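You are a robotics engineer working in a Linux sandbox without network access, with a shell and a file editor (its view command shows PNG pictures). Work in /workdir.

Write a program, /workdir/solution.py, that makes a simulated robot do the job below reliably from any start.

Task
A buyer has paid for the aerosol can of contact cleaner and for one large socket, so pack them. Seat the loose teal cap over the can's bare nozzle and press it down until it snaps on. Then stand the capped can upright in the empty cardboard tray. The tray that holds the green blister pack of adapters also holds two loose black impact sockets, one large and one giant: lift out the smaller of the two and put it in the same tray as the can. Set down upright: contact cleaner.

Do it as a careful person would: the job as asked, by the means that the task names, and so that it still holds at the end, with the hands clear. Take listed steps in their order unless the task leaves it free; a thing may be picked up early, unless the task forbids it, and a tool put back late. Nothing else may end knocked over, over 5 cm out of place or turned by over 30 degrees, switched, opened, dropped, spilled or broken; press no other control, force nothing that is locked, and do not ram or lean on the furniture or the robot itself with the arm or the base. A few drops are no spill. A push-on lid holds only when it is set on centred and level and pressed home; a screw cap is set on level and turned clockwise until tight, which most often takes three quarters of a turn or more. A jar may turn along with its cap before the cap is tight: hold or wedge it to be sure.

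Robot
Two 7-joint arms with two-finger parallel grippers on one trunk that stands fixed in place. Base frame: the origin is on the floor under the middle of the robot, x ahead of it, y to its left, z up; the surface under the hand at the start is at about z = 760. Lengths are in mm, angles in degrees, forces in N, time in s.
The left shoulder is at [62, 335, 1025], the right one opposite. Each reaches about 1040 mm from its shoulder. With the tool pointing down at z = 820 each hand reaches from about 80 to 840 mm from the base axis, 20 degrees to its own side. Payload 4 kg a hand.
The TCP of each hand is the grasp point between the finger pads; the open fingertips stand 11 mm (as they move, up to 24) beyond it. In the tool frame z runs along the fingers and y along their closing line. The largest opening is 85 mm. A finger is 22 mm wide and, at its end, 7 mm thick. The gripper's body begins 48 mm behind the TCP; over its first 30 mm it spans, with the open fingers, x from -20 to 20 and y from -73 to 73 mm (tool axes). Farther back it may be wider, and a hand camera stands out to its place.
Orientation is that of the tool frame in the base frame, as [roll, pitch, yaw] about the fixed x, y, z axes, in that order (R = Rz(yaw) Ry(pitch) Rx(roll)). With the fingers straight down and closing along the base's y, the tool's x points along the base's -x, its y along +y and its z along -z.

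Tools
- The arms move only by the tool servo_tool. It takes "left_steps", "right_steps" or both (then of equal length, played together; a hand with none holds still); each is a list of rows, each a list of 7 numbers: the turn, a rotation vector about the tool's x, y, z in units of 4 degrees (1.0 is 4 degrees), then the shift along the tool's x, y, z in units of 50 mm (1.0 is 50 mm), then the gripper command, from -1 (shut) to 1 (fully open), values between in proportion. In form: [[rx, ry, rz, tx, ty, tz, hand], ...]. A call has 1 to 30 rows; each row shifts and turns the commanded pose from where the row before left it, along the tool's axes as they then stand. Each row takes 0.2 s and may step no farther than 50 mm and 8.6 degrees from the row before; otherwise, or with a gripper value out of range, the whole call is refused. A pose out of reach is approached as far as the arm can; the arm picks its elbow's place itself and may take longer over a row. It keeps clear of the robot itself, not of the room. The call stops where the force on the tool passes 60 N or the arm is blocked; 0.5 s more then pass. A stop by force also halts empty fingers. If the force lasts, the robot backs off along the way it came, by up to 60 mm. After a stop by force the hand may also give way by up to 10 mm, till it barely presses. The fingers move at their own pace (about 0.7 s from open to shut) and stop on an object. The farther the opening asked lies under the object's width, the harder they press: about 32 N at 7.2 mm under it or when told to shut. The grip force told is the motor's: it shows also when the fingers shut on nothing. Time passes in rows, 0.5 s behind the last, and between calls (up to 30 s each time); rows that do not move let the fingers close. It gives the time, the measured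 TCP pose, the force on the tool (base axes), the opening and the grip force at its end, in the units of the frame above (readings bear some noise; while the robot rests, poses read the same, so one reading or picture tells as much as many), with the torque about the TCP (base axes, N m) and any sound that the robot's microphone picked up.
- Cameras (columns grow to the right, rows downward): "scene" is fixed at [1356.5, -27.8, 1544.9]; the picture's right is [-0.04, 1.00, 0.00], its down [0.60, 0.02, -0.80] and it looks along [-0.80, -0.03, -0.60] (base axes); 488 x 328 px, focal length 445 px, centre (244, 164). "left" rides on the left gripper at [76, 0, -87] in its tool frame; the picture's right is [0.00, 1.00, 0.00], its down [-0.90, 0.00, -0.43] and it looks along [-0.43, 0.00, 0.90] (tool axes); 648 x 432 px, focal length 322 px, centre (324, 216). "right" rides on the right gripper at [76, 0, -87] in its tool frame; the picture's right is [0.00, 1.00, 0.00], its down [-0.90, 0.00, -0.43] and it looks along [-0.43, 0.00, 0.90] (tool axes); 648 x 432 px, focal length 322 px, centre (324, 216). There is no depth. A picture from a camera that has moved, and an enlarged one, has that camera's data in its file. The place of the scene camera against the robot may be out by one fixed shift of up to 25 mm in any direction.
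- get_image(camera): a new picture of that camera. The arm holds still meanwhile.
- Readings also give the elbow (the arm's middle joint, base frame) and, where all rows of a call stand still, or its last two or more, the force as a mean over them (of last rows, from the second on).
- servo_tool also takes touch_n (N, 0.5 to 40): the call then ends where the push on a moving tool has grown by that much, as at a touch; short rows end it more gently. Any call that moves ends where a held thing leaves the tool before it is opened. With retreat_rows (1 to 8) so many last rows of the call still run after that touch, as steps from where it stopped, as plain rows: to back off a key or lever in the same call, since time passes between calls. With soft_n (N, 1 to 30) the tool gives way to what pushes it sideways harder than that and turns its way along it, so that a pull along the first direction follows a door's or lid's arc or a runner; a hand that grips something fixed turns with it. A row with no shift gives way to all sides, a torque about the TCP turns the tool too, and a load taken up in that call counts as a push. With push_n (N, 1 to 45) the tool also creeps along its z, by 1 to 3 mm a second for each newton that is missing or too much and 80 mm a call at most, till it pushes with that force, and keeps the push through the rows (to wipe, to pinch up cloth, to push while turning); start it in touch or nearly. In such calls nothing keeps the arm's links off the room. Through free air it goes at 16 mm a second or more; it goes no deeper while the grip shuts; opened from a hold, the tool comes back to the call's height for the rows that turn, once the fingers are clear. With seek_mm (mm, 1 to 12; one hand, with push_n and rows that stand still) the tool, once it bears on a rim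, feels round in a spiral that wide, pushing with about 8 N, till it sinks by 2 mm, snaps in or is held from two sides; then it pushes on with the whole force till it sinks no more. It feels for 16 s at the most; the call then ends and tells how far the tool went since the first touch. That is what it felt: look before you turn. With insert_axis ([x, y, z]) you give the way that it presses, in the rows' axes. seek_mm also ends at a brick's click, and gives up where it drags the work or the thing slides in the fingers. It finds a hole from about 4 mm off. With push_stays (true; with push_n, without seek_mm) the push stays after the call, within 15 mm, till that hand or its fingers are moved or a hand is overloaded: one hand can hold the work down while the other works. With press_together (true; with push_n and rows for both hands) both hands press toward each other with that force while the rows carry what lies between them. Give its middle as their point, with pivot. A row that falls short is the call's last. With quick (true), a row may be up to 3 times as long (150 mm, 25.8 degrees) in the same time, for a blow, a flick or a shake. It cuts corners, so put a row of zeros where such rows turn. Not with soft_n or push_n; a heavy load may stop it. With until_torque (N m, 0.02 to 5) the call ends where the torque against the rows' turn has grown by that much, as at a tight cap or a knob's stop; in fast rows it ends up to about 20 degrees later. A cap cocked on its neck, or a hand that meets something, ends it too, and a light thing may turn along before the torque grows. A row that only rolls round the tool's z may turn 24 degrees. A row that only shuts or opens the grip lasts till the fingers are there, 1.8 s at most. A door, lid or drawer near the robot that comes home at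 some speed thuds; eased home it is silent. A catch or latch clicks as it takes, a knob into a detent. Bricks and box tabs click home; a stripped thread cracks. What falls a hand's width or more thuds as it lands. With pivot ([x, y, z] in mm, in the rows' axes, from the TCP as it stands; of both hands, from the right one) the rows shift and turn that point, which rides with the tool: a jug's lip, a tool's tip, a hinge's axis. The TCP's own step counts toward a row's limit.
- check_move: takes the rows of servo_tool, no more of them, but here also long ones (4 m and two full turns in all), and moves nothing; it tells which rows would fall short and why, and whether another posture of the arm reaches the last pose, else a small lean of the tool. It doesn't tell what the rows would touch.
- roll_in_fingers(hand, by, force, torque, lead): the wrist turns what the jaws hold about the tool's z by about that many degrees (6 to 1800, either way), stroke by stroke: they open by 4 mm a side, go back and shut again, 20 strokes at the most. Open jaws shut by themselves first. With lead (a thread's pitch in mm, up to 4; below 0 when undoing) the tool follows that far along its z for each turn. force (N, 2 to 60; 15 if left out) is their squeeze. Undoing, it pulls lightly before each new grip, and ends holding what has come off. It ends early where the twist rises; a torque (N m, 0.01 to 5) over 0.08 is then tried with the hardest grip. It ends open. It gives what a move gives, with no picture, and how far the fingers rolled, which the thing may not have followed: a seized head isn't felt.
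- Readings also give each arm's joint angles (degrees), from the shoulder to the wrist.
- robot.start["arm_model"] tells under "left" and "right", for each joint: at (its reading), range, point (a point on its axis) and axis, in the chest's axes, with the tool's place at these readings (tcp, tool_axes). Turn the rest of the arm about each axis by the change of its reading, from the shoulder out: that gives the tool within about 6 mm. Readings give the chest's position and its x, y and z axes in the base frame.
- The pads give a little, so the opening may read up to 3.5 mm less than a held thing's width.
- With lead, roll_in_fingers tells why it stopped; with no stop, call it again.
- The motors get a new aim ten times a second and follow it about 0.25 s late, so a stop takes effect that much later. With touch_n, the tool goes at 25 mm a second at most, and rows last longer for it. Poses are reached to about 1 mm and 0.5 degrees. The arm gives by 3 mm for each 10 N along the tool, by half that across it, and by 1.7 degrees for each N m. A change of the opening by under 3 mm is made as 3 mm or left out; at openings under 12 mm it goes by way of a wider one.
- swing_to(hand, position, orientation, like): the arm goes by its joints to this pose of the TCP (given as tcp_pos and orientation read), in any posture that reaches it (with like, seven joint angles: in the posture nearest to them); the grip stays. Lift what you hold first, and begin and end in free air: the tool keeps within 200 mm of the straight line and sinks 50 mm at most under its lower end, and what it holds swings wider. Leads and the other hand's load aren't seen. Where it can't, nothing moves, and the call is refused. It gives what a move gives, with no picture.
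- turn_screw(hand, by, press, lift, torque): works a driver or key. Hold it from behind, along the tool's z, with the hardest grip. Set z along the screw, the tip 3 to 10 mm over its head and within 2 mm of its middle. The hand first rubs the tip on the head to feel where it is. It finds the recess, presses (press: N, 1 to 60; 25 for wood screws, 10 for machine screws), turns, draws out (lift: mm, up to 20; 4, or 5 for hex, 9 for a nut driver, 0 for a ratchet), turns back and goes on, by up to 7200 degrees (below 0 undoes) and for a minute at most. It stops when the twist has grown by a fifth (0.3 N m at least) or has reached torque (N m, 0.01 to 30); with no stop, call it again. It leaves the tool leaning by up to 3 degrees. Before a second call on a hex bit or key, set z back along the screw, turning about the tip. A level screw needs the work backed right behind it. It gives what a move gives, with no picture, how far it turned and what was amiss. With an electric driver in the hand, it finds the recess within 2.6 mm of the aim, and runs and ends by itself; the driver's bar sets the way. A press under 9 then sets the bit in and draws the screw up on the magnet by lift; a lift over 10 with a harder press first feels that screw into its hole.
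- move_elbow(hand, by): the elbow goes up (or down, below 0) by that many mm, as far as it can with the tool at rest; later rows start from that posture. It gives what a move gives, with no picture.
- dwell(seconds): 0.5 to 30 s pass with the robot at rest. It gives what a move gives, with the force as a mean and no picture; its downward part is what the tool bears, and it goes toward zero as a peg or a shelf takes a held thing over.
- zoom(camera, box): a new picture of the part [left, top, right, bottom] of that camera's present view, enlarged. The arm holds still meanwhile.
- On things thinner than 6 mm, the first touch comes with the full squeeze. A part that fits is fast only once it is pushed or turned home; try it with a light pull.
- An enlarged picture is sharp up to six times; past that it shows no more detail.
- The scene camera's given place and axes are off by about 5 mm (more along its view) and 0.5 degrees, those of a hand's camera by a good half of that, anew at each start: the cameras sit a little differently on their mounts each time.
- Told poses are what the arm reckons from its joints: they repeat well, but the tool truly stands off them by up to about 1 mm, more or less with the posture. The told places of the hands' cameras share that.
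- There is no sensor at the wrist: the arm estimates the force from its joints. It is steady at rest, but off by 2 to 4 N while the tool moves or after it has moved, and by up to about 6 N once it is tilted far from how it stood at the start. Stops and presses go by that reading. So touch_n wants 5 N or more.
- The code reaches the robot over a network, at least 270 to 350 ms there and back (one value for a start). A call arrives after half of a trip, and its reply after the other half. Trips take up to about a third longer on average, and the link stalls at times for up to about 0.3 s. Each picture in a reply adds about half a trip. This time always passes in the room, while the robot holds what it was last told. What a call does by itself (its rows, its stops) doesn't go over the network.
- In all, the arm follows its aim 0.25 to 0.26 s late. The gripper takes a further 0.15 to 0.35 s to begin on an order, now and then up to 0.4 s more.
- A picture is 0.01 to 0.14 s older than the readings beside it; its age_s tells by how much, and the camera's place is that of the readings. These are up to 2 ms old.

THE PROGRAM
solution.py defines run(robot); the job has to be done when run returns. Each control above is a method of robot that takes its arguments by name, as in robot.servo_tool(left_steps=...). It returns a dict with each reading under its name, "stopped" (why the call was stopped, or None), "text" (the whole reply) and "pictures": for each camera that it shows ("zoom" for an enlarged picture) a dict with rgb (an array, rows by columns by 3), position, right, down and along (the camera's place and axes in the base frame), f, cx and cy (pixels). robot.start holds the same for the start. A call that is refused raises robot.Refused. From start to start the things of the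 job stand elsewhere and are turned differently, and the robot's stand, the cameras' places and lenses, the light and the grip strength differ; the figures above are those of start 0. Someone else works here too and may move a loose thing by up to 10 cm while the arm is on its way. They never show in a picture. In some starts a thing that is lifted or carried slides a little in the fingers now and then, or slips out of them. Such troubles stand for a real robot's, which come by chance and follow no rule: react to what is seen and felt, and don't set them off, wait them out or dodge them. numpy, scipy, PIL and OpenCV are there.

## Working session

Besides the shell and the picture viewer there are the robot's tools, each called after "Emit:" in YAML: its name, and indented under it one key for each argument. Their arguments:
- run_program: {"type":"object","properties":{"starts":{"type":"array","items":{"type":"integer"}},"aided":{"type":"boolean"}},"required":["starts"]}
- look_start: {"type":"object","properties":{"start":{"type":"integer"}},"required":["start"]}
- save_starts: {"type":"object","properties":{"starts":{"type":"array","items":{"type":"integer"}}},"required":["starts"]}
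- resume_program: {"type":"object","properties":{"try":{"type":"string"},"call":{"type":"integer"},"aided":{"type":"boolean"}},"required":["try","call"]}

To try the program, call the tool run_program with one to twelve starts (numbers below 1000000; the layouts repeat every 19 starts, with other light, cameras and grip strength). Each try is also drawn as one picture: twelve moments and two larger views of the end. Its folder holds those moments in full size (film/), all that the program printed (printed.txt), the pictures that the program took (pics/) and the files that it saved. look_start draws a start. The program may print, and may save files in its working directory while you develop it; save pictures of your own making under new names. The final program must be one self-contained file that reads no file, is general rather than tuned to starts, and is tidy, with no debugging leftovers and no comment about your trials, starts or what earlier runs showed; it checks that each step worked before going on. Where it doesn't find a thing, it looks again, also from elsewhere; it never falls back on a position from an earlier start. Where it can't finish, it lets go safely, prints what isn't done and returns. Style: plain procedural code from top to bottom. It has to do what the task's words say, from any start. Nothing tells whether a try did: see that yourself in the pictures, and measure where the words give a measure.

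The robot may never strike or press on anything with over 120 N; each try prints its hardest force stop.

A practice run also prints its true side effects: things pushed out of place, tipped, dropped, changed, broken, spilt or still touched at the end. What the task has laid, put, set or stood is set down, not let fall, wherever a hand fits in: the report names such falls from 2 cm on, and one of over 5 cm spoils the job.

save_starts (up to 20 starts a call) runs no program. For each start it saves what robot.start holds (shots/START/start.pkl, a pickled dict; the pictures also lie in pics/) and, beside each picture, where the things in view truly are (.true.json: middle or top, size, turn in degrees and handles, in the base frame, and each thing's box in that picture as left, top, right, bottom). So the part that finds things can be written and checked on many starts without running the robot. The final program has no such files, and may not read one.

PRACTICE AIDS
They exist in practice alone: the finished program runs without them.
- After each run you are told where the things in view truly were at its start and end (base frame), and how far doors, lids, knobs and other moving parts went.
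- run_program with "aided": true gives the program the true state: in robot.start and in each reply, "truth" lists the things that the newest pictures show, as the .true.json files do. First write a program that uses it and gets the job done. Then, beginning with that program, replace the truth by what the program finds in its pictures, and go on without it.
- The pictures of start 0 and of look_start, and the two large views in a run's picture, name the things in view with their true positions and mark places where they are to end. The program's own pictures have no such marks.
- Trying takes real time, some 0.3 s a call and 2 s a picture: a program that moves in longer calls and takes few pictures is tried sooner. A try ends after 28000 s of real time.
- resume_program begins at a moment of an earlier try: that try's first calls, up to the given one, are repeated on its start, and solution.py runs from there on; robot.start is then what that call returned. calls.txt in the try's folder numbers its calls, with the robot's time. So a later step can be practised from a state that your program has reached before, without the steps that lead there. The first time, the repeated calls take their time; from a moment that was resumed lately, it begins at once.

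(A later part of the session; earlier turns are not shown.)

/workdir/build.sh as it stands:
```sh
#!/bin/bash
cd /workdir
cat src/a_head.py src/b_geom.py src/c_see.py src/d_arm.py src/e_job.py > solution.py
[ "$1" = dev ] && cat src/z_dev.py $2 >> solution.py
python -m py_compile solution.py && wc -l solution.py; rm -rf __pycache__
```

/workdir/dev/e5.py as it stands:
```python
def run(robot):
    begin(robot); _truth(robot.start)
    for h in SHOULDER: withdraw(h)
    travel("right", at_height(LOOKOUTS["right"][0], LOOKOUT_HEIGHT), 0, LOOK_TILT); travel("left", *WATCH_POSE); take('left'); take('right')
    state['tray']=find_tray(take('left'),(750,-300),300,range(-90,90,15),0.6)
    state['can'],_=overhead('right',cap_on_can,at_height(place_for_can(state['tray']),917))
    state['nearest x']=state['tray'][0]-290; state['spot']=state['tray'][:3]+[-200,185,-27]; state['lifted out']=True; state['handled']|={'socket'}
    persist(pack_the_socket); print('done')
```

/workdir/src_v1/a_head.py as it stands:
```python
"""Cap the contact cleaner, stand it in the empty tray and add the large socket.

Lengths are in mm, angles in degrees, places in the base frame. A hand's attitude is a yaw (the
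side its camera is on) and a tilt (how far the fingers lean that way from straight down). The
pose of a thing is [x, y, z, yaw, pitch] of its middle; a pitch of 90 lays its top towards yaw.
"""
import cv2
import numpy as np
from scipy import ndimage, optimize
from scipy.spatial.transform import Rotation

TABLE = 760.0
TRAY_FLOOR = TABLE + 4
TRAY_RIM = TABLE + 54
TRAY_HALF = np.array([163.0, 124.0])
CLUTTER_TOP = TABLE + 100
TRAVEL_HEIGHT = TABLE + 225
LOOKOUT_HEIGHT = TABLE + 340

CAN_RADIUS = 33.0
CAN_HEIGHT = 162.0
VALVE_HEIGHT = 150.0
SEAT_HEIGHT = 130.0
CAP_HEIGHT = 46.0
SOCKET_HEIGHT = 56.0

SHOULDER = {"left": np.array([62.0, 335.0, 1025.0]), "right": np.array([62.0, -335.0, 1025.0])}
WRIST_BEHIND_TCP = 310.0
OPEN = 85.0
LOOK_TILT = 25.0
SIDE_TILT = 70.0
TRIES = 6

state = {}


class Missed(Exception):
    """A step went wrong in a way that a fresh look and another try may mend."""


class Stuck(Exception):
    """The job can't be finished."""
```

```bash
cd /workdir && head -c 29000 src/e_job.py
```

```text
# ---------------------------------------------------------------- capping the can

def cap_on_bench(pic, near=None):
    return find_cap(pic, TABLE)


def cap_on_can(pic, near=None):
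    cap = find_cap(pic, TABLE + SEAT_HEIGHT)
    in_tray = cap is not None and state["tray"] is not None and outside_tray(state["tray"], cap) < 0
    return find_cap(pic, TRAY_FLOOR + SEAT_HEIGHT) if in_tray else cap


def cap_anywhere(pic, near=None):
    cap = cap_on_can(pic)
    if cap is None:
        cap = find_fallen_cap(pic) if "cap" in state["handled"] else cap_on_bench(pic)
    return cap


def cap_in_hand(pic, shape, offset):
    """The cap's pose in the right hand, given its offset from the TCP when it was gripped."""
    yaw = attitude("right")[0]
    pose = find_close_cap(pic, shape, np.r_[tcp("right") + turn(yaw) @ offset, yaw, 0])
    if pose is None:
        check_held("right")
        raise Missed("the held thing isn't seen in the fingers")
    return pose


def line_up_cap(offset, can):
    """Brings the held cap level over the nozzle; returns how far its middle is above the TCP."""
    for _ in range(6):
        yaw = heading("right", can)
        rise("right")
        move("right", at_height(can, TRAVEL_HEIGHT + 10) - 62 * unit(yaw), yaw, 0, step=25)
        pic = take("right")
        cap = cap_in_hand(pic, SQUEEZED_CAP_SHAPE, offset)
        valve = find_valve(pic, can)
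        if valve is None or apart(valve, can) > 20:
            can = find_bare_can(take("left")) if valve is None else valve
            if can is None:
                break
            continue
        pitch = cap[4] if abs(cap[4]) > 7 else 0.0
        lever = turn(yaw, -pitch) @ turn(yaw).T @ (cap[:3] - tcp("right"))
        move("right", at_height(valve, TABLE + CAN_HEIGHT + 12 + CAP_HEIGHT / 2) - lever, yaw, pitch, step=20)
        can = find_bare_can(take("left"))
        if can is None or apart(can, valve) < 20:
            return lever[2]
    raise Missed("the can isn't where it was seen")


def press_cap_home(above_tcp):
    """Seats the held cap with a light touch, then grips harder and presses."""
    seated = TABLE + SEAT_HEIGHT + CAP_HEIGHT / 2 - above_tcp
    if not feel_down("right", seated - 16, 7) or tcp("right")[2] > seated + 12:
        raise Missed("the cap doesn't sit down on the can")
    state["home"]["right"] = None
    grip("right", 55)
    feel_down("right", tcp("right")[2] - 25, 26, step=2)
    grip("right", OPEN)


def press_with_fingertips(cap):
    """Presses on the middle of a cap that sits loose on the can."""
    top = cap[2] + CAP_HEIGHT / 2
    grip("right", 14)
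    move("right", at_height(cap, top + 45), heading("right", cap), 0)
    feel_down("right", top + 5, 30, step=2)
    move("right", at_height(cap, top + 60))


def cap_the_can():
    """Tells whether the cap has snapped on."""
    cap, pic = sight("right", cap_anywhere, must_find("right", "the cap", cap_anywhere))
    if "cap" not in state["handled"]:
        state["nearest x"] = cap[0]
    if cap[2] > TABLE + SEAT_HEIGHT:
        press_with_fingertips(cap)
        return state["snapped"]
    can = find_bare_can(take("left"))
    if can is None:
        can = must_find("right", "the can", find_bare_can)
    if cap[4]:
        right_up(CAP, cap_anywhere, cap, can)
        return False
    pick_from_above("right", CAP, cap_on_bench, cap, pic, 0, can)
    press_cap_home(line_up_cap(np.array([0, 0, cap[2] - tcp("right")[2]]), can))
    return state["snapped"]


# ---------------------------------------------------------------- standing the can in the tray

def capped_can(pic, near=None):
    can = cap_on_can(pic)
    return find_fallen_can(pic) if can is None else can


def empty_tray(pic):
    return find_tray(pic, (750, -300), 300, range(-90, 90, 15), 0.93)


def tray_now():
    """The tray as the watching left hand sees it, or as last seen while the right arm hides it."""
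    pic, last = take("left"), state["tray"]
    tray, support = fit_outline(pic, "card", TRAY_SHAPE, last, [0, 1, 3], (8, 6))
    if support < 0.55:
        tray = find_tray(pic, last, 132, last[3] + np.array([-15, 0, 15]), 0.55, max(0.5, support + 0.15))
    if tray is not None and abs(tray[3] - last[3]) < 35:
        state["tray"] = tray
    return state["tray"]


def place_for_can(tray):
    """The middle of the tray's half that lies away from the right shoulder."""
    along = unit(tray[3])
    return tray[:3] + 55 * np.sign(along @ (tray[:3] - SHOULDER["right"])) * along


def side_yaw(place):
    """A yaw for holding the can from the side that leaves the wrist room to draw back."""
    ahead = heading("right", place)
    for yaw in ahead + np.arange(0, 95, 5):
        drawn_back = at_height(place, TABLE + 90) - 80 * tool_axes(yaw, SIDE_TILT)[:, 2]
        if wrist_reach("right", drawn_back, yaw, SIDE_TILT) > 310:
            break
    return yaw


def pick_up_can(can):
    """Grips the capped can round its body; returns the cap's offset from the TCP."""
    yaw = side_yaw(can)
    position = at_height(can, can[2] - 63) - 3 * unit(yaw)
    ready = position - 80 * tool_axes(yaw, SIDE_TILT)[:, 2]
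    swing("right", at_height(ready, SWING_HEIGHT), yaw, SIDE_TILT)
    move("right", ready)
    found = find_close_cap(take("right"), CAP_AND_BAND_SHAPE, np.r_[can[:3], yaw, 0])
    if found is None or np.any(np.abs(turn(yaw).T @ (found - can)[:3]) > [15, 7, 15]):
        raise Missed("the can isn't where it was seen")
    move("right", position, step=20)
    close_on("right", CAN)
    return turn(yaw).T @ (can[:3] - tcp("right"))


def carry_can(offset):
    """Takes the can just over the rim to its place, watching how it hangs, and sets it down.

    A can that slides in the fingers is set down early, so that it can be gripped afresh.
    """
    cap = cap_in_hand(take("right"), CAP_AND_BAND_SHAPE, offset)
    bias = cap[:3] - tcp("right") - turn(attitude("right")[0]) @ offset
    tray = tray_now()
    for stage in range(40):
        hand, (yaw, tilt) = tcp("right"), attitude("right")
        lever = cap[:3] - bias - hand
        depth, slide = CAN["foot"] - lever[2], offset[2] - lever[2]
        aim = place_for_can(tray) - lever
        way, outside = apart(aim, hand), outside_tray(tray, hand)
        within = outside < -CAN_RADIUS - 15
        if slide > 25 and outside > CAN_RADIUS + 10:
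            set_down("right", TABLE + depth, 8)
            raise Missed("the can slid in the fingers")
        if (stage > 0 and way < 12) or (slide > 25 and within):
            set_down("right", TRAY_FLOOR + depth, 10)
            return
        height = (TRAY_FLOOR + 25 if within else TRAY_RIM + 15) + depth
        if hand[2] < height - 6:
            move("right", at_height(hand, height), step=20)
        else:
            share = 1 if within else min(1, max(45, outside - CAN_RADIUS - 15) / way)
            upright = SIDE_TILT if abs(cap[4]) < 7 and abs(tilt - SIDE_TILT) < 3 else tilt + cap[4]
            move("right", at_height(hand + share * (aim - hand), height),
                 yaw + share * (side_yaw(aim) - yaw), np.clip(upright, 40, 85), step=30)
            tray = tray_now()
        cap = cap_in_hand(take("right"), CAP_AND_BAND_SHAPE, offset)
    raise Missed("the can doesn't get to the tray")


def pack_the_can():
    """Tells whether the can has been set down upright at its place in the tray."""
    if state["tray"] is None:
        state["tray"] = must_find("right", "the empty tray", empty_tray)
    can, _ = sight("right", capped_can, must_find("right", "the capped can", capped_can))
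    if can[4]:
        right_up(CAN, capped_can, can)
        return False
    carry_can(pick_up_can(can))
    place = at_height(tcp("right"), can[2])
    withdraw("right")
    state["can"], _ = overhead("right", cap_on_can, place)
    return apart(state["can"], place_for_can(tray_now())) < 40


# ---------------------------------------------------------------- fetching the socket

def any_socket(pic, near, reach, ground):
    socket = find_socket(pic, near, reach, ground)
    if socket is None and "socket" in state["handled"]:
        socket = find_fallen_socket(pic, near, reach, ground)
    return socket


def socket_by_pack(pic, near=None):
    if near is not None:
        return any_socket(pic, near, 110, "card")
    pack = find_pack(pic)
    return None if pack is None else any_socket(pic, pack, 240, "card")


def socket_passed_over(pic, near=None):
    """The socket on the bench on the right hand's side, or in the can's tray."""
    socket = any_socket(pic, *((state["spot"], 420) if near is None else (near, 110)), "bench")
    if socket is None:
        socket = any_socket(pic, state["tray"], 190, "card")
        if socket is not None and (outside_tray(state["tray"], socket) > 0 or apart(socket, state["can"]) < 50):
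            return None
    return socket


def free_if_hemmed_in(hand, socket, pic, ground):
    """Where the fingers can't get round the socket, their shut tips draw it out to where there is room."""
    if len(blocked_yaws(socket)) < 2:
        return
    state["blocked"].clear()
    spots = disc_around(socket, 45, 5, socket[2])
    way = spots[room_on(pic, ground, spots, placed(SOCKET_SHAPE * 1.25, socket)).argmax()] - socket[:3]
    yaw = heading(hand, socket) + wrap(4 * (socket[3] - heading(hand, socket))) / 4
    tilt = least_tilt(hand, socket, 45)
    on_top = socket[:3] + [0, 0, SOCKET["foot"]] - 24 * tool_axes(yaw, tilt)[:, 2]
    grip(hand, 0)
    travel(hand, at_height(on_top, TRAVEL_HEIGHT), yaw, tilt)
    move(hand, on_top + [0, 0, 20])
    feel_down(hand, on_top[2] - 15, 8)
    feel_to(hand, tcp(hand) + way, 20)
    rise(hand)
    raise Missed("the socket was hemmed in")


def handover_spot():
    """Bare bench that both hands reach, as far from its edge as may be."""
    pic = look_from("right", LOOKOUTS["right"][0])
    spots = lattice(state["nearest x"] + np.arange(-15, 400, 5), np.arange(-400, 100, 5), [TABLE])
    spots = spots[apart(spots, SHOULDER["left"]) < 735]
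    room = room_on(pic, "bench", spots)
    best = np.argmax(np.minimum(room, 65) + 0.15 * spots[:, 0])
    if room[best] < 45:
        raise Stuck("there is no bare bench to pass the socket over")
    return spots[best]


def socket_to_bench():
    """The left hand lifts the socket out and sets it down where the right one can take it."""
    if state["spot"] is None:
        state["spot"] = handover_spot()
    travel("right", *PARK_POSE)
    socket, pic = sight("left", socket_by_pack, must_find("left", "the large socket", socket_by_pack))
    state["lifted out"] = False
    free_if_hemmed_in("left", socket, pic, "brown")
    pick_from_above("left", SOCKET, socket_by_pack, socket, pic, 10)
    hold = tcp("left")[2] - TRAY_FLOOR
    move("left", at_height(tcp("left"), CLUTTER_TOP + 35 + hold), step=25)
    check_held("left")
    state["lifted out"] = True
    move("left", at_height(state["spot"], CLUTTER_TOP - 12 + hold), heading("left", state["spot"]), 10)
    check_held("left")
    set_down("left", TABLE + hold, 25)
    withdraw("left")


def place_for_socket(tray, can, hold, tilt):
    """The TCP's place in the tray, near the robot, that keeps the gripper well clear of the can."""
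    spots = placed(lattice(np.arange(-80, 81, 20), np.arange(-40, 41, 20), [0]), tray)
    spots[:, 2] = TRAY_FLOOR + hold

    def merit(spot):
        yaw = heading("right", spot)
        room = min(room_beside_can(can, spot, yaw, tilt), apart(spot, can) - 63, 35)
        too_far = max(wrist_reach("right", spot + [0, 0, 70], yaw, tilt) - WRIST_REACH, 0)
        return room - 5 * too_far - 0.05 * apart(spot, SHOULDER["right"]) - 0.02 * apart(spot, tray)

    return max(spots, key=merit)


def socket_to_tray(socket):
    """Tells whether the right hand has set the socket down in the tray."""
    socket, pic = sight("right", socket_passed_over, socket)
    within = outside_tray(tray_now(), socket) < 0
    free_if_hemmed_in("right", socket, pic, "card" if within else "bench")
    if socket[4]:
        right_up(SOCKET, socket_passed_over, socket, state["can"])
        return False
    aim = place_for_socket(state["tray"], state["can"], 43, 25)
    tilt = max(least_tilt("right", aim), least_tilt("right", socket, 30))
    pick_from_above("right", SOCKET, socket_passed_over, socket, pic, tilt, state["can"])
    aim = place_for_socket(tray_now(), state["can"], tcp("right")[2] - socket[2] + SOCKET["foot"], tilt)
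    carry("right", aim, heading("right", aim), 20 if within else TRAY_RIM + 18 - TRAY_FLOOR, state["can"])
    withdraw("right")
    socket, _ = overhead("right", socket_passed_over, at_height(aim, TRAY_FLOOR + SOCKET["foot"]))
    return not socket[4] and outside_tray(state["tray"], socket) < -25


def pack_the_socket():
    """Once it is out of its tray, the socket is sought on the right hand's side first."""
    if state["lifted out"]:
        travel("left", *WATCH_POSE)
        socket = search("right", socket_passed_over)
        if socket is not None:
            return socket_to_tray(socket)
    socket_to_bench()
    return False


def check_the_tray():
    """A last look from above that the capped can still stands in the tray."""
    can, _ = sight("right", cap_on_can, state["can"])
    return outside_tray(tray_now(), can) < -25


# ---------------------------------------------------------------- the job

def persist(step):
    """Runs a step until it has worked, each time with clear hands and from a fresh look."""
    for _ in range(TRIES):
        try:
            let_go("left")
            let_go("right")
            if step():
                return
        except Missed as miss:
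            print("Trying again:", miss)
    raise Stuck("it didn't work in %d tries" % TRIES)


def begin(robot):
    state.update({"robot": robot, "reading": robot.start, "cast": {}, "mount known": set(),
                  "mount": {"left": np.zeros(2), "right": np.zeros(2)}, "grip": {"left": OPEN, "right": OPEN},
                  "home": {"left": None, "right": None}, "handled": set(), "blocked": [], "false sightings": [],
                  "vain searches": 0, "snapped": False, "nearest x": None, "tray": None, "can": None,
                  "spot": None, "lifted out": False})


def run(robot):
    begin(robot)
    steps = [("snap the cap on", cap_the_can), ("stand the can in the tray", pack_the_can),
             ("put the socket in the tray", pack_the_socket), ("check the tray", check_the_tray)]
    try:
        swing("right", at_height(LOOKOUTS["right"][0], LOOKOUT_HEIGHT), 0, LOOK_TILT)
        swing("left", *WATCH_POSE)
        take("left")
        while steps:
            persist(steps[0][1])
            steps.pop(0)
        print("Done: the capped can and the large socket stand in the tray.")
    except (Stuck, Missed, robot.Refused) as trouble:
        for hand in SHOULDER:
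            try:
                let_go(hand)
            except (Missed, robot.Refused):
                print("The %s hand couldn't be cleared." % hand)
        print("Stopped: %s. Not done: %s." % (trouble, "; ".join(name for name, _ in steps)))
```

```bash
cd /workdir && grep -n "21[0-9]\.[0-9]" runs/019_start16/calls.txt | head -20; grep -n "FORCED" -B3 -A6 runs/019_start16/log.txt | cut -c1-220 | tail -30; ./build.sh dev dev/e5.py
```

```text
119:119 210.6 s servo_tool
120:120 213.7 s servo_tool
121:121 215.2 s servo_tool
122:122 216.4 s servo_tool
27-        truth lid [ 509. -251.  977.] tilt 0 yaw -90.0
28-    t39.4 r [499.7, -163.9, 995.1] [21.5, 0.0] F [2.3, 1.0, 0.0] gap 85.2 0.0 J [29, 24, 13, 85, -5, 71, 6] el 1408  thud
29-        truth lid [ 502. -196.  786.] tilt 0 yaw -88.0
30:FORCED ('cap', 'right') 0 3
31-PRINT Trying again: forced fall of cap
32-    t41.8 r [499.6, -278.8, 1098.7] [7.1, 25.1] F [1.6, 3.1, -0.9] gap 85.2 0.1 J [24, 0, 18, 102, 0, 53, 1] el 1446  
33-        truth lid [ 502. -196.  783.] tilt 0 yaw -88.0
34-   find_cap ['pic8', 890.0] -> None 0.0s
35-   find_fallen_cap ['pic8'] -> [503.2, -194.0, 783.0, 0.0, 0.0] 0.3s
36-    t45.3 r [472.9, -204.2, 985.9] [17.9, 25.1] F [1.6, 1.8, 1.0] gap 85.2 0.2 J [27, 5, 12, 119, -4, 31, 5] el 1444  
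--
172-        truth sock [602. -77. 860.] tilt 0 yaw 158.0
173-    t213.7 r [721.5, -216.8, 875.3] [10.2, 0.3] F [0.3, 2.3, -0.8] gap 85.2 0.2 J [5, 60, -16, 41, 14, 80, -5] el 1237  
174-        truth sock [ 683. -174.  792.] tilt 0 yaw 108.0
175:FORCED ('socket', 'right') 5 10
176-PRINT Trying again: forced fall of socket
177-    t215.2 r [720.5, -216.9, 945.2] [10.3, 0.3] F [1.2, 1.8, -1.7] gap 85.2 0.1 J [6, 58, -16, 32, 13, 91, -4] el 1248  
178-    t216.4 r [720.9, -216.9, 985.8] [10.1, 0.4] F [1.0, 1.2, -0.2] gap 85.2 0.0 J [7, 59, -15, 22, 13, 99, -3] el 1242  
179-    t221.9 l [599.9, 110.0, 1099.6] [-22.8, 25.2] F [1.2, -0.5, -2.5] gap 85.2 0.1 J [35, 20, 19, 79, -10, 58, 8] el 1421  
180-    t224.9 l [600.0, 110.3, 1120.1] [-84.7, 55.0] F [1.0, -2.9, -3.1] gap 85.2 0.1 J [-14, 32, -17, 75, -48, 74, 98] el 1382  
181-    t227.6 r [500.2, -281.0, 1099.5] [7.3, 25.2] F [2.0, 1.3, 0.4] gap 85.2 0.0 J [-13, 1, -19, 101, 0, 53, 1] el 1445  
1260 solution.py
```

Emit:
resume_program:
  try: "019_start16"
  call: 120
  aided: true

```text
start 16: the program ran to its end; ended at 287 s after 38 calls; force stops 0; side effects: none; picture: runs/020_start16/film.png
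truly, at the start (base frame, mm): contact cleaner can middle [559.0, -142.0, 841.0], turned -89.0 degrees; sold tray top [800.0, -260.0, 764.0], turned -90.0 degrees; large impact socket middle [637.0, 325.0, 792.0], turned -52.0 degrees; lid middle [510.0, -250.0, 783.0], turned -90.0 degrees; impact socket middle [480.0, 86.0, 794.0], turned -34.0 degrees; socket middle [468.0, 161.0, 794.0], turned -21.0 degrees; impact socket middle [570.0, 105.0, 796.0], turned -4.0 degrees; socket middle [537.0, 180.0, 796.0], turned -86.0 degrees; sliding t-bar middle [604.0, 234.0, 838.0], turned 175.0 degrees; sliding head middle [617.0, 233.0, 838.0], slid to 0.0 (shut -171.0, open 197.0); impact socket middle [597.0, 166.0, 795.0], turned -17.0 degrees; heavy socket tray middle [601.0, 118.0, 790.0], turned -90.0 degrees; impact socket middle [663.0, 74.0, 794.0], turned -57.0 degrees; drive adapter middle [687.0, 201.0, 827.0], turned -6.0 degrees; impact socket middle [648.0, 186.0, 790.0], turned -59.0 degrees; impact socket middle [687.0, 136.0, 794.0], turned -26.0 degrees
truly, at the end (base frame, mm): contact cleaner can middle [858.0, -262.0, 844.0], turned -141.0 degrees; sold tray top [800.0, -260.0, 764.0], turned -90.0 degrees; large impact socket middle [722.0, -218.0, 792.0], turned 170.0 degrees; lid middle [858.0, -262.0, 916.0], turned -113.0 degrees; sold tray middle [800.0, -260.0, 787.0], turned -90.0 degrees; sliding head middle [617.0, 233.0, 838.0], slid to 0.0 (shut -171.0, open 197.0); sliding t-bar middle [604.0, 234.0, 838.0], turned 175.0 degrees; drive adapter middle [687.0, 201.0, 827.0], turned -6.0 degrees; socket middle [874.0, -62.0, 780.0], turned 3.0 degrees; impact socket middle [570.0, 105.0, 796.0], turned -4.0 degrees; impact socket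 middle [597.0, 166.0, 795.0], turned -17.0 degrees; impact socket middle [663.0, 74.0, 794.0], turned -57.0 degrees; socket middle [537.0, 180.0, 796.0], turned -86.0 degrees; impact socket middle [687.0, 136.0, 794.0], turned -26.0 degrees; impact socket middle [648.0, 186.0, 790.0], turned -59.0 degrees; ratchet handle middle [795.0, -475.0, 777.0], turned 0.0 degrees
truly, parts that move: sliding head slides from -171 (shut) to 197 (open) mm: 0 at the start, 0 to 0 on the way, 0 at the end
done
```

```bash
cd /workdir && cut -c1-200 runs/020_start16/log.txt | tail -70
```

```text
        truth can [ 858. -262.  844.] tilt 0 yaw -141.0
        truth tray [ 800. -260.  764.] tilt None yaw -90.0
        truth sock [ 683. -174.  792.] tilt 0 yaw 108.0
        truth lid [ 858. -262.  916.] tilt 0 yaw -113.0
    t215.2 r [720.6, -216.9, 945.1] [10.3, 0.3] F [1.1, 2.0, -1.8] gap 85.2 0.1 J [6, 58, -16, 32, 13, 91, -4] el 1247  
    t216.4 r [720.7, -216.8, 986.2] [10.1, 0.4] F [1.2, 1.1, -0.1] gap 85.2 0.1 J [7, 59, -15, 22, 13, 99, -3] el 1243  
    t219.2 r [500.4, -280.1, 1099.7] [0.1, 24.9] F [0.8, 2.5, -0.1] gap 85.2 0.1 J [-8, 1, -17, 101, 5, 54, -11] el 1445  
    t224.6 l [600.1, 110.1, 1100.4] [-22.7, 25.1] F [1.4, -0.3, -2.2] gap 85.2 0.0 J [36, 20, 21, 79, -11, 58, 9] el 1420  
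    t227.7 l [599.9, 110.0, 1119.5] [-84.9, 55.0] F [0.8, -4.5, -2.3] gap 85.2 0.0 J [-14, 32, -17, 75, -48, 74, 98] el 1381  
   find_tray ['pic3', [750, -300], 300, range(-90, 90, 15), 0.6] -> [800.4, -258.4, 787.0, 0.0, 0.0] 0.9s
    t234.1 r [822.8, -262.1, 1048.2] [5.5, 25.1] F [2.1, 1.0, 0.3] gap 85.2 0.3 J [1, 51, -16, 34, 14, 71, -4] el 1291  
   find_cap ['pic4', 890.0] -> [857.3, -259.8, 913.0, 0.0, 0.0] 0.0s
   find_cap ['pic4', 894.0] -> [857.2, -259.8, 917.0, 0.0, 0.0] 0.0s
    t235.8 l [600.0, 110.2, 1120.2] [-84.9, 54.9] F [1.1, -4.9, -3.2] gap 85.2 0.0 J [-14, 32, -17, 75, -48, 74, 98] el 1381  
    t239.3 r [500.9, -280.7, 1099.3] [7.3, 24.9] F [1.1, 1.3, -1.4] gap 85.2 0.1 J [-14, 1, -20, 101, 0, 53, 1] el 1445  
   find_socket ['pic5', [600.4, -73.4, 760.0], 420, 'bench'] -> None 0.8s
   find_fallen_socket ['pic5', [600.4, -73.4, 760.0], 420, 'bench'] -> [678.0, -165.9, 790.0, 91.9, 90.0] 0.3s
    t243.6 r [664.9, -194.7, 986.0] [65.7, 24.9] F [1.7, 0.3, 0.4] gap 85.2 0.0 J [-15, 41, -33, 70, 1, 60, 57] el 1345  
   find_socket ['pic6', [678.0, -165.9, 790.0, 91.9, 90.0], 110, 'bench'] -> None 0.1s
   find_fallen_socket ['pic6', [678.0, -165.9, 790.0, 91.9, 90.0], 110, 'bench'] -> None 0.2s
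   find_socket ['pic6', [800.4, -258.4, 787.0, 0.0, 0.0], 190, 'card'] -> [682.2, -174.0, 792.0, 17.5, 0.0] 0.4s
    t248.7 r [655.2, -155.5, 984.9] [-35.6, 25.3] F [0.7, 0.6, -0.1] gap 85.2 0.1 J [37, 37, 18, 72, 12, 59, -64] el 1361  
   find_socket ['pic7', [682.2, -174.0, 792.0, 17.5, 0.0], 110, 'bench'] -> None 0.1s
   find_fallen_socket ['pic7', [682.2, -174.0, 792.0, 17.5, 0.0], 110, 'bench'] -> None 0.3s
   find_socket ['pic7', [800.4, -258.4, 787.0, 0.0, 0.0], 190, 'card'] -> [682.3, -171.6, 792.0, 17.5, 0.0] 0.4s
    t252.5 r [652.9, -180.7, 984.9] [14.7, 24.9] F [1.2, 1.6, 0.5] gap 85.2 0.0 J [9, 28, -7, 87, 5, 40, -3] el 1396  
   find_socket ['pic8', [683.2, -172.9, 792.0], 110, 'bench'] -> None 0.1s
   find_fallen_socket ['pic8', [683.2, -172.9, 792.0], 110, 'bench'] -> None 0.2s
   find_socket ['pic8', [800.4, -258.4, 787.0, 0.0, 0.0], 190, 'card'] -> [683.2, -172.8, 792.0, 17.9, 0.0] 0.4s
   place_for_socket [[800.7, -258.3, 787.0, 0.0, 0.0], [857.2, -259.8, 917.0, 0.0, 0.0], 43, 25] -> [720.7, -278.3, 807.0] 0.0s
   least_tilt ['right', [720.7, -278.3, 807.0]] -> 0 0.0s
   least_tilt ['right', [683.2, -172.8, 792.0, 17.9, 0.0], 30] -> 0 0.0s
   roomiest_yaw ['right', 'socket', 'pic8', [683.2, -172.8, 792.0, 17.9, 0.0], [683.2, -172.8, 807.0], 0, [857.2, -259.8, 917.0, 0.0, 0.0]] -> -52.1 0.0s
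    t256.0 r [652.8, -180.7, 985.2] [14.5, 25.0] F [0.7, 2.1, 1.5] gap 74.4 0.0 J [9, 28, -7, 87, 5, 40, -3] el 1396  
    t259.1 r [682.9, -173.1, 984.2] [-52.2, 0.0] F [0.7, 0.4, -1.4] gap 74.4 0.0 J [17, 52, 10, 37, -7, 92, -63] el 1285  
    t260.6 r [683.5, -172.2, 878.1] [-52.1, -0.3] F [1.8, 1.8, -0.4] gap 74.4 0.2 J [17, 54, 9, 52, -8, 75, -62] el 1272  
   find_socket ['pic10', [683.2, -172.8, 792.0, 17.9, 0.0], 110, 'bench'] -> None 0.1s
   find_fallen_socket ['pic10', [683.2, -172.8, 792.0, 17.9, 0.0], 110, 'bench'] -> None 0.2s
   find_socket ['pic10', [800.7, -258.3, 787.0, 0.0, 0.0], 190, 'card'] -> [683.1, -172.7, 792.0, 17.9, 0.0] 0.1s
    t265.5 r [683.4, -174.0, 807.6] [-52.3, 0.0] F [1.8, -2.2, 1.7] gap 74.0 0.1 J [18, 58, 9, 57, -8, 65, -62] el 1248  
    t267.1 r [683.2, -171.2, 806.3] [-52.3, -0.1] F [2.6, 2.5, -0.6] gap 58.8 36.6 J [18, 58, 9, 57, -8, 65, -62] el 1247  
   place_for_socket [[800.7, -257.9, 787.0, -0.0, 0.0], [857.2, -259.8, 917.0, 0.0, 0.0], 42.3, 0] -> [720.7, -217.9, 806.3] 0.0s
    t269.6 r [684.0, -171.4, 828.3] [-51.9, -0.2] F [0.7, 1.4, -8.8] gap 58.8 36.7 J [18, 57, 9, 55, -8, 69, -62] el 1253  
        truth sock [ 685. -173.  813.] tilt 1 yaw 108.0
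    t271.4 r [681.4, -172.3, 823.8] [-52.4, 0.2] F [0.2, 1.6, -7.8] gap 58.8 36.5 J [18, 57, 9, 57, -8, 67, -62] el 1254  
        truth sock [ 682. -174.  809.] tilt 0 yaw 108.0
    t272.7 r [684.2, -171.4, 827.0] [-52.4, -0.3] F [0.5, 1.2, -8.5] gap 58.8 36.9 J [18, 57, 9, 55, -8, 68, -62] el 1253  
        truth sock [ 685. -173.  812.] tilt 0 yaw 108.0
    t275.5 r [720.6, -217.3, 825.7] [9.7, -0.0] F [2.0, 1.7, -7.9] gap 58.8 36.6 J [8, 62, -4, 45, 3, 73, -1] el 1225  
        truth sock [ 722. -218.  811.] tilt 0 yaw 170.0
    t276.6 r [720.8, -217.3, 826.2] [10.2, -0.1] F [2.5, 1.1, -8.1] gap 58.8 37.3 J [8, 62, -4, 45, 4, 73, -1] el 1225  
    t279.5 r [720.6, -217.7, 806.6] [10.1, 0.0] F [1.5, 1.2, -6.5] gap 58.8 36.6 J [8, 63, -4, 47, 3, 71, -1] el 1219 : the force on the tool changed by as much as was asked; the 
        truth sock [ 722. -218.  792.] tilt 0 yaw 170.0
    t281.2 r [720.7, -217.7, 806.7] [10.1, 0.0] F [0.5, 2.2, -1.2] gap 85.2 0.1 J [8, 63, -4, 46, 3, 71, -1] el 1219  
   carry ['right', [720.7, -217.9, 806.3], 10.1, 20, [857.2, -259.8, 917.0, 0.0, 0.0]] -> None 0.0s
    t282.7 r [719.9, -218.3, 876.0] [10.1, -0.0] F [0.8, 0.6, -0.7] gap 85.2 0.1 J [8, 59, -4, 41, 3, 80, -1] el 1242  
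    t284.2 r [720.3, -217.1, 984.9] [10.0, -0.1] F [0.0, 0.7, -0.7] gap 85.2 0.1 J [9, 59, -3, 21, 3, 100, 0] el 1241  
    t286.3 r [688.8, -223.2, 985.0] [10.2, 25.2] F [0.9, 1.6, -0.6] gap 85.2 0.1 J [6, 31, -5, 82, 4, 42, -2] el 1384  
   find_socket ['pic12', [720.7, -217.9, 792.0], 110, 'bench'] -> None 0.1s
   find_fallen_socket ['pic12', [720.7, -217.9, 792.0], 110, 'bench'] -> None 0.0s
   find_socket ['pic12', [800.7, -257.9, 787.0, -0.0, 0.0], 190, 'card'] -> [722.3, -216.5, 792.0, 80.1, 0.0] 0.5s
PRINT done
```

View /workdir/runs/020_start16/film.png

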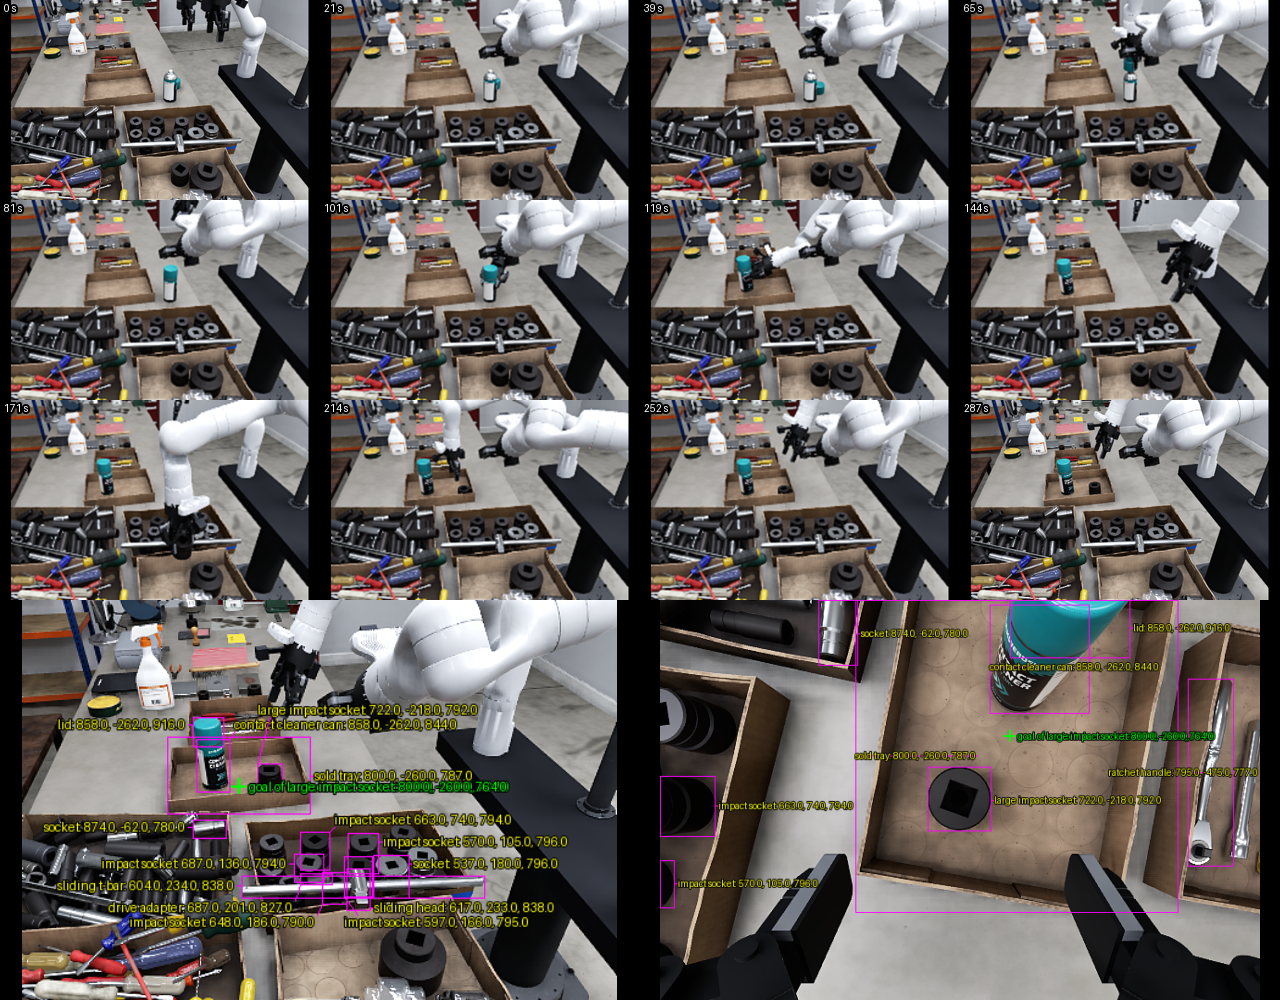

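```bash
cd /workdir && ./build.sh dev && cat dev/ev.sh && cat dev/sl.py | head -40 && cat dev/drops.py
```

```text
1252 solution.py
#!/bin/bash
# events of runs: prints, stops and sounds
for d in "$@"; do echo "== $d"; grep -n "PRINT\|left the tool\|thud\|blocked\|Traceback\|passed\|^mount" $d/log.txt | sed -e 's/\.0\b//g' -e 's/, / /g' -e 's/J \[[^]]*\]//' -e 's/; the commanded pose is now the//' -e 's/  */ /g' | cut -c1-170; done
import sys,re
n=int(sys.argv[1])
for d in sys.argv[2:]:
    L=[l.rstrip() for l in open(d+'/log.txt') if 'truth tray' not in l and 'side_yaw' not in l and 'find_tray' not in l]
    print('==',d)
    last=-1
    for i,l in enumerate(L):
        if l.startswith('PRINT') and 'Done' not in l:
            for j in range(max(last+1,i-n),i+1):
                x=L[j]; x=re.sub(r'J \[[^]]*\] el \d+','',x); x=re.sub(r'\.\d\b','',x).replace(',','').replace('; the commanded pose is now the','').replace('the force on the tool changed by as much as was asked; the','TOUCH')
                x=re.sub(r"\['pic(\d+)' 'arr' ",r'p\1 ',x)
                print(re.sub(' +',' ',x)[:130])
            last=i; print()
import sys,re,numpy as np
for d in sys.argv[1:]:
    try: L=open(d+'/log.txt').read().split('\n')
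    except: continue
    for i,l in enumerate(L):
        if 'left the tool' in l:
            num=lambda s:[float(x) for x in re.findall(r'-?\d+\.?\d*',s[s.find('['):])]
            m=num(l); h=l.split()[1]
            prev=[x for x in L[:i] if re.match(r'\s+t\d.* %s \['%h,x)][-1]; p=num(prev)
            T=[]
            for x in L[i+1:i+9]:
                if 'truth' in x and 'tray' not in x: T.append((x.split()[1],num(x)))
            if not T: print(d[5:],h,m[:5],'no truth'); continue
            n,t=T[0]; t=[x for k,x in T if k==n][-1]
            v=np.array(t[:2])-m[:2]
            print(d[5:],n,h,'from',np.round(p[:3]).astype(int),'at',np.round(m[:3]).astype(int),'yaw %d tilt %d'%(m[3],m[4]),'-> off %d dir %d z %d tilt %d'%(np.hypot(*v),np.degrees(np.arctan2(v[1],v[0])),t[2],t[3]))
```

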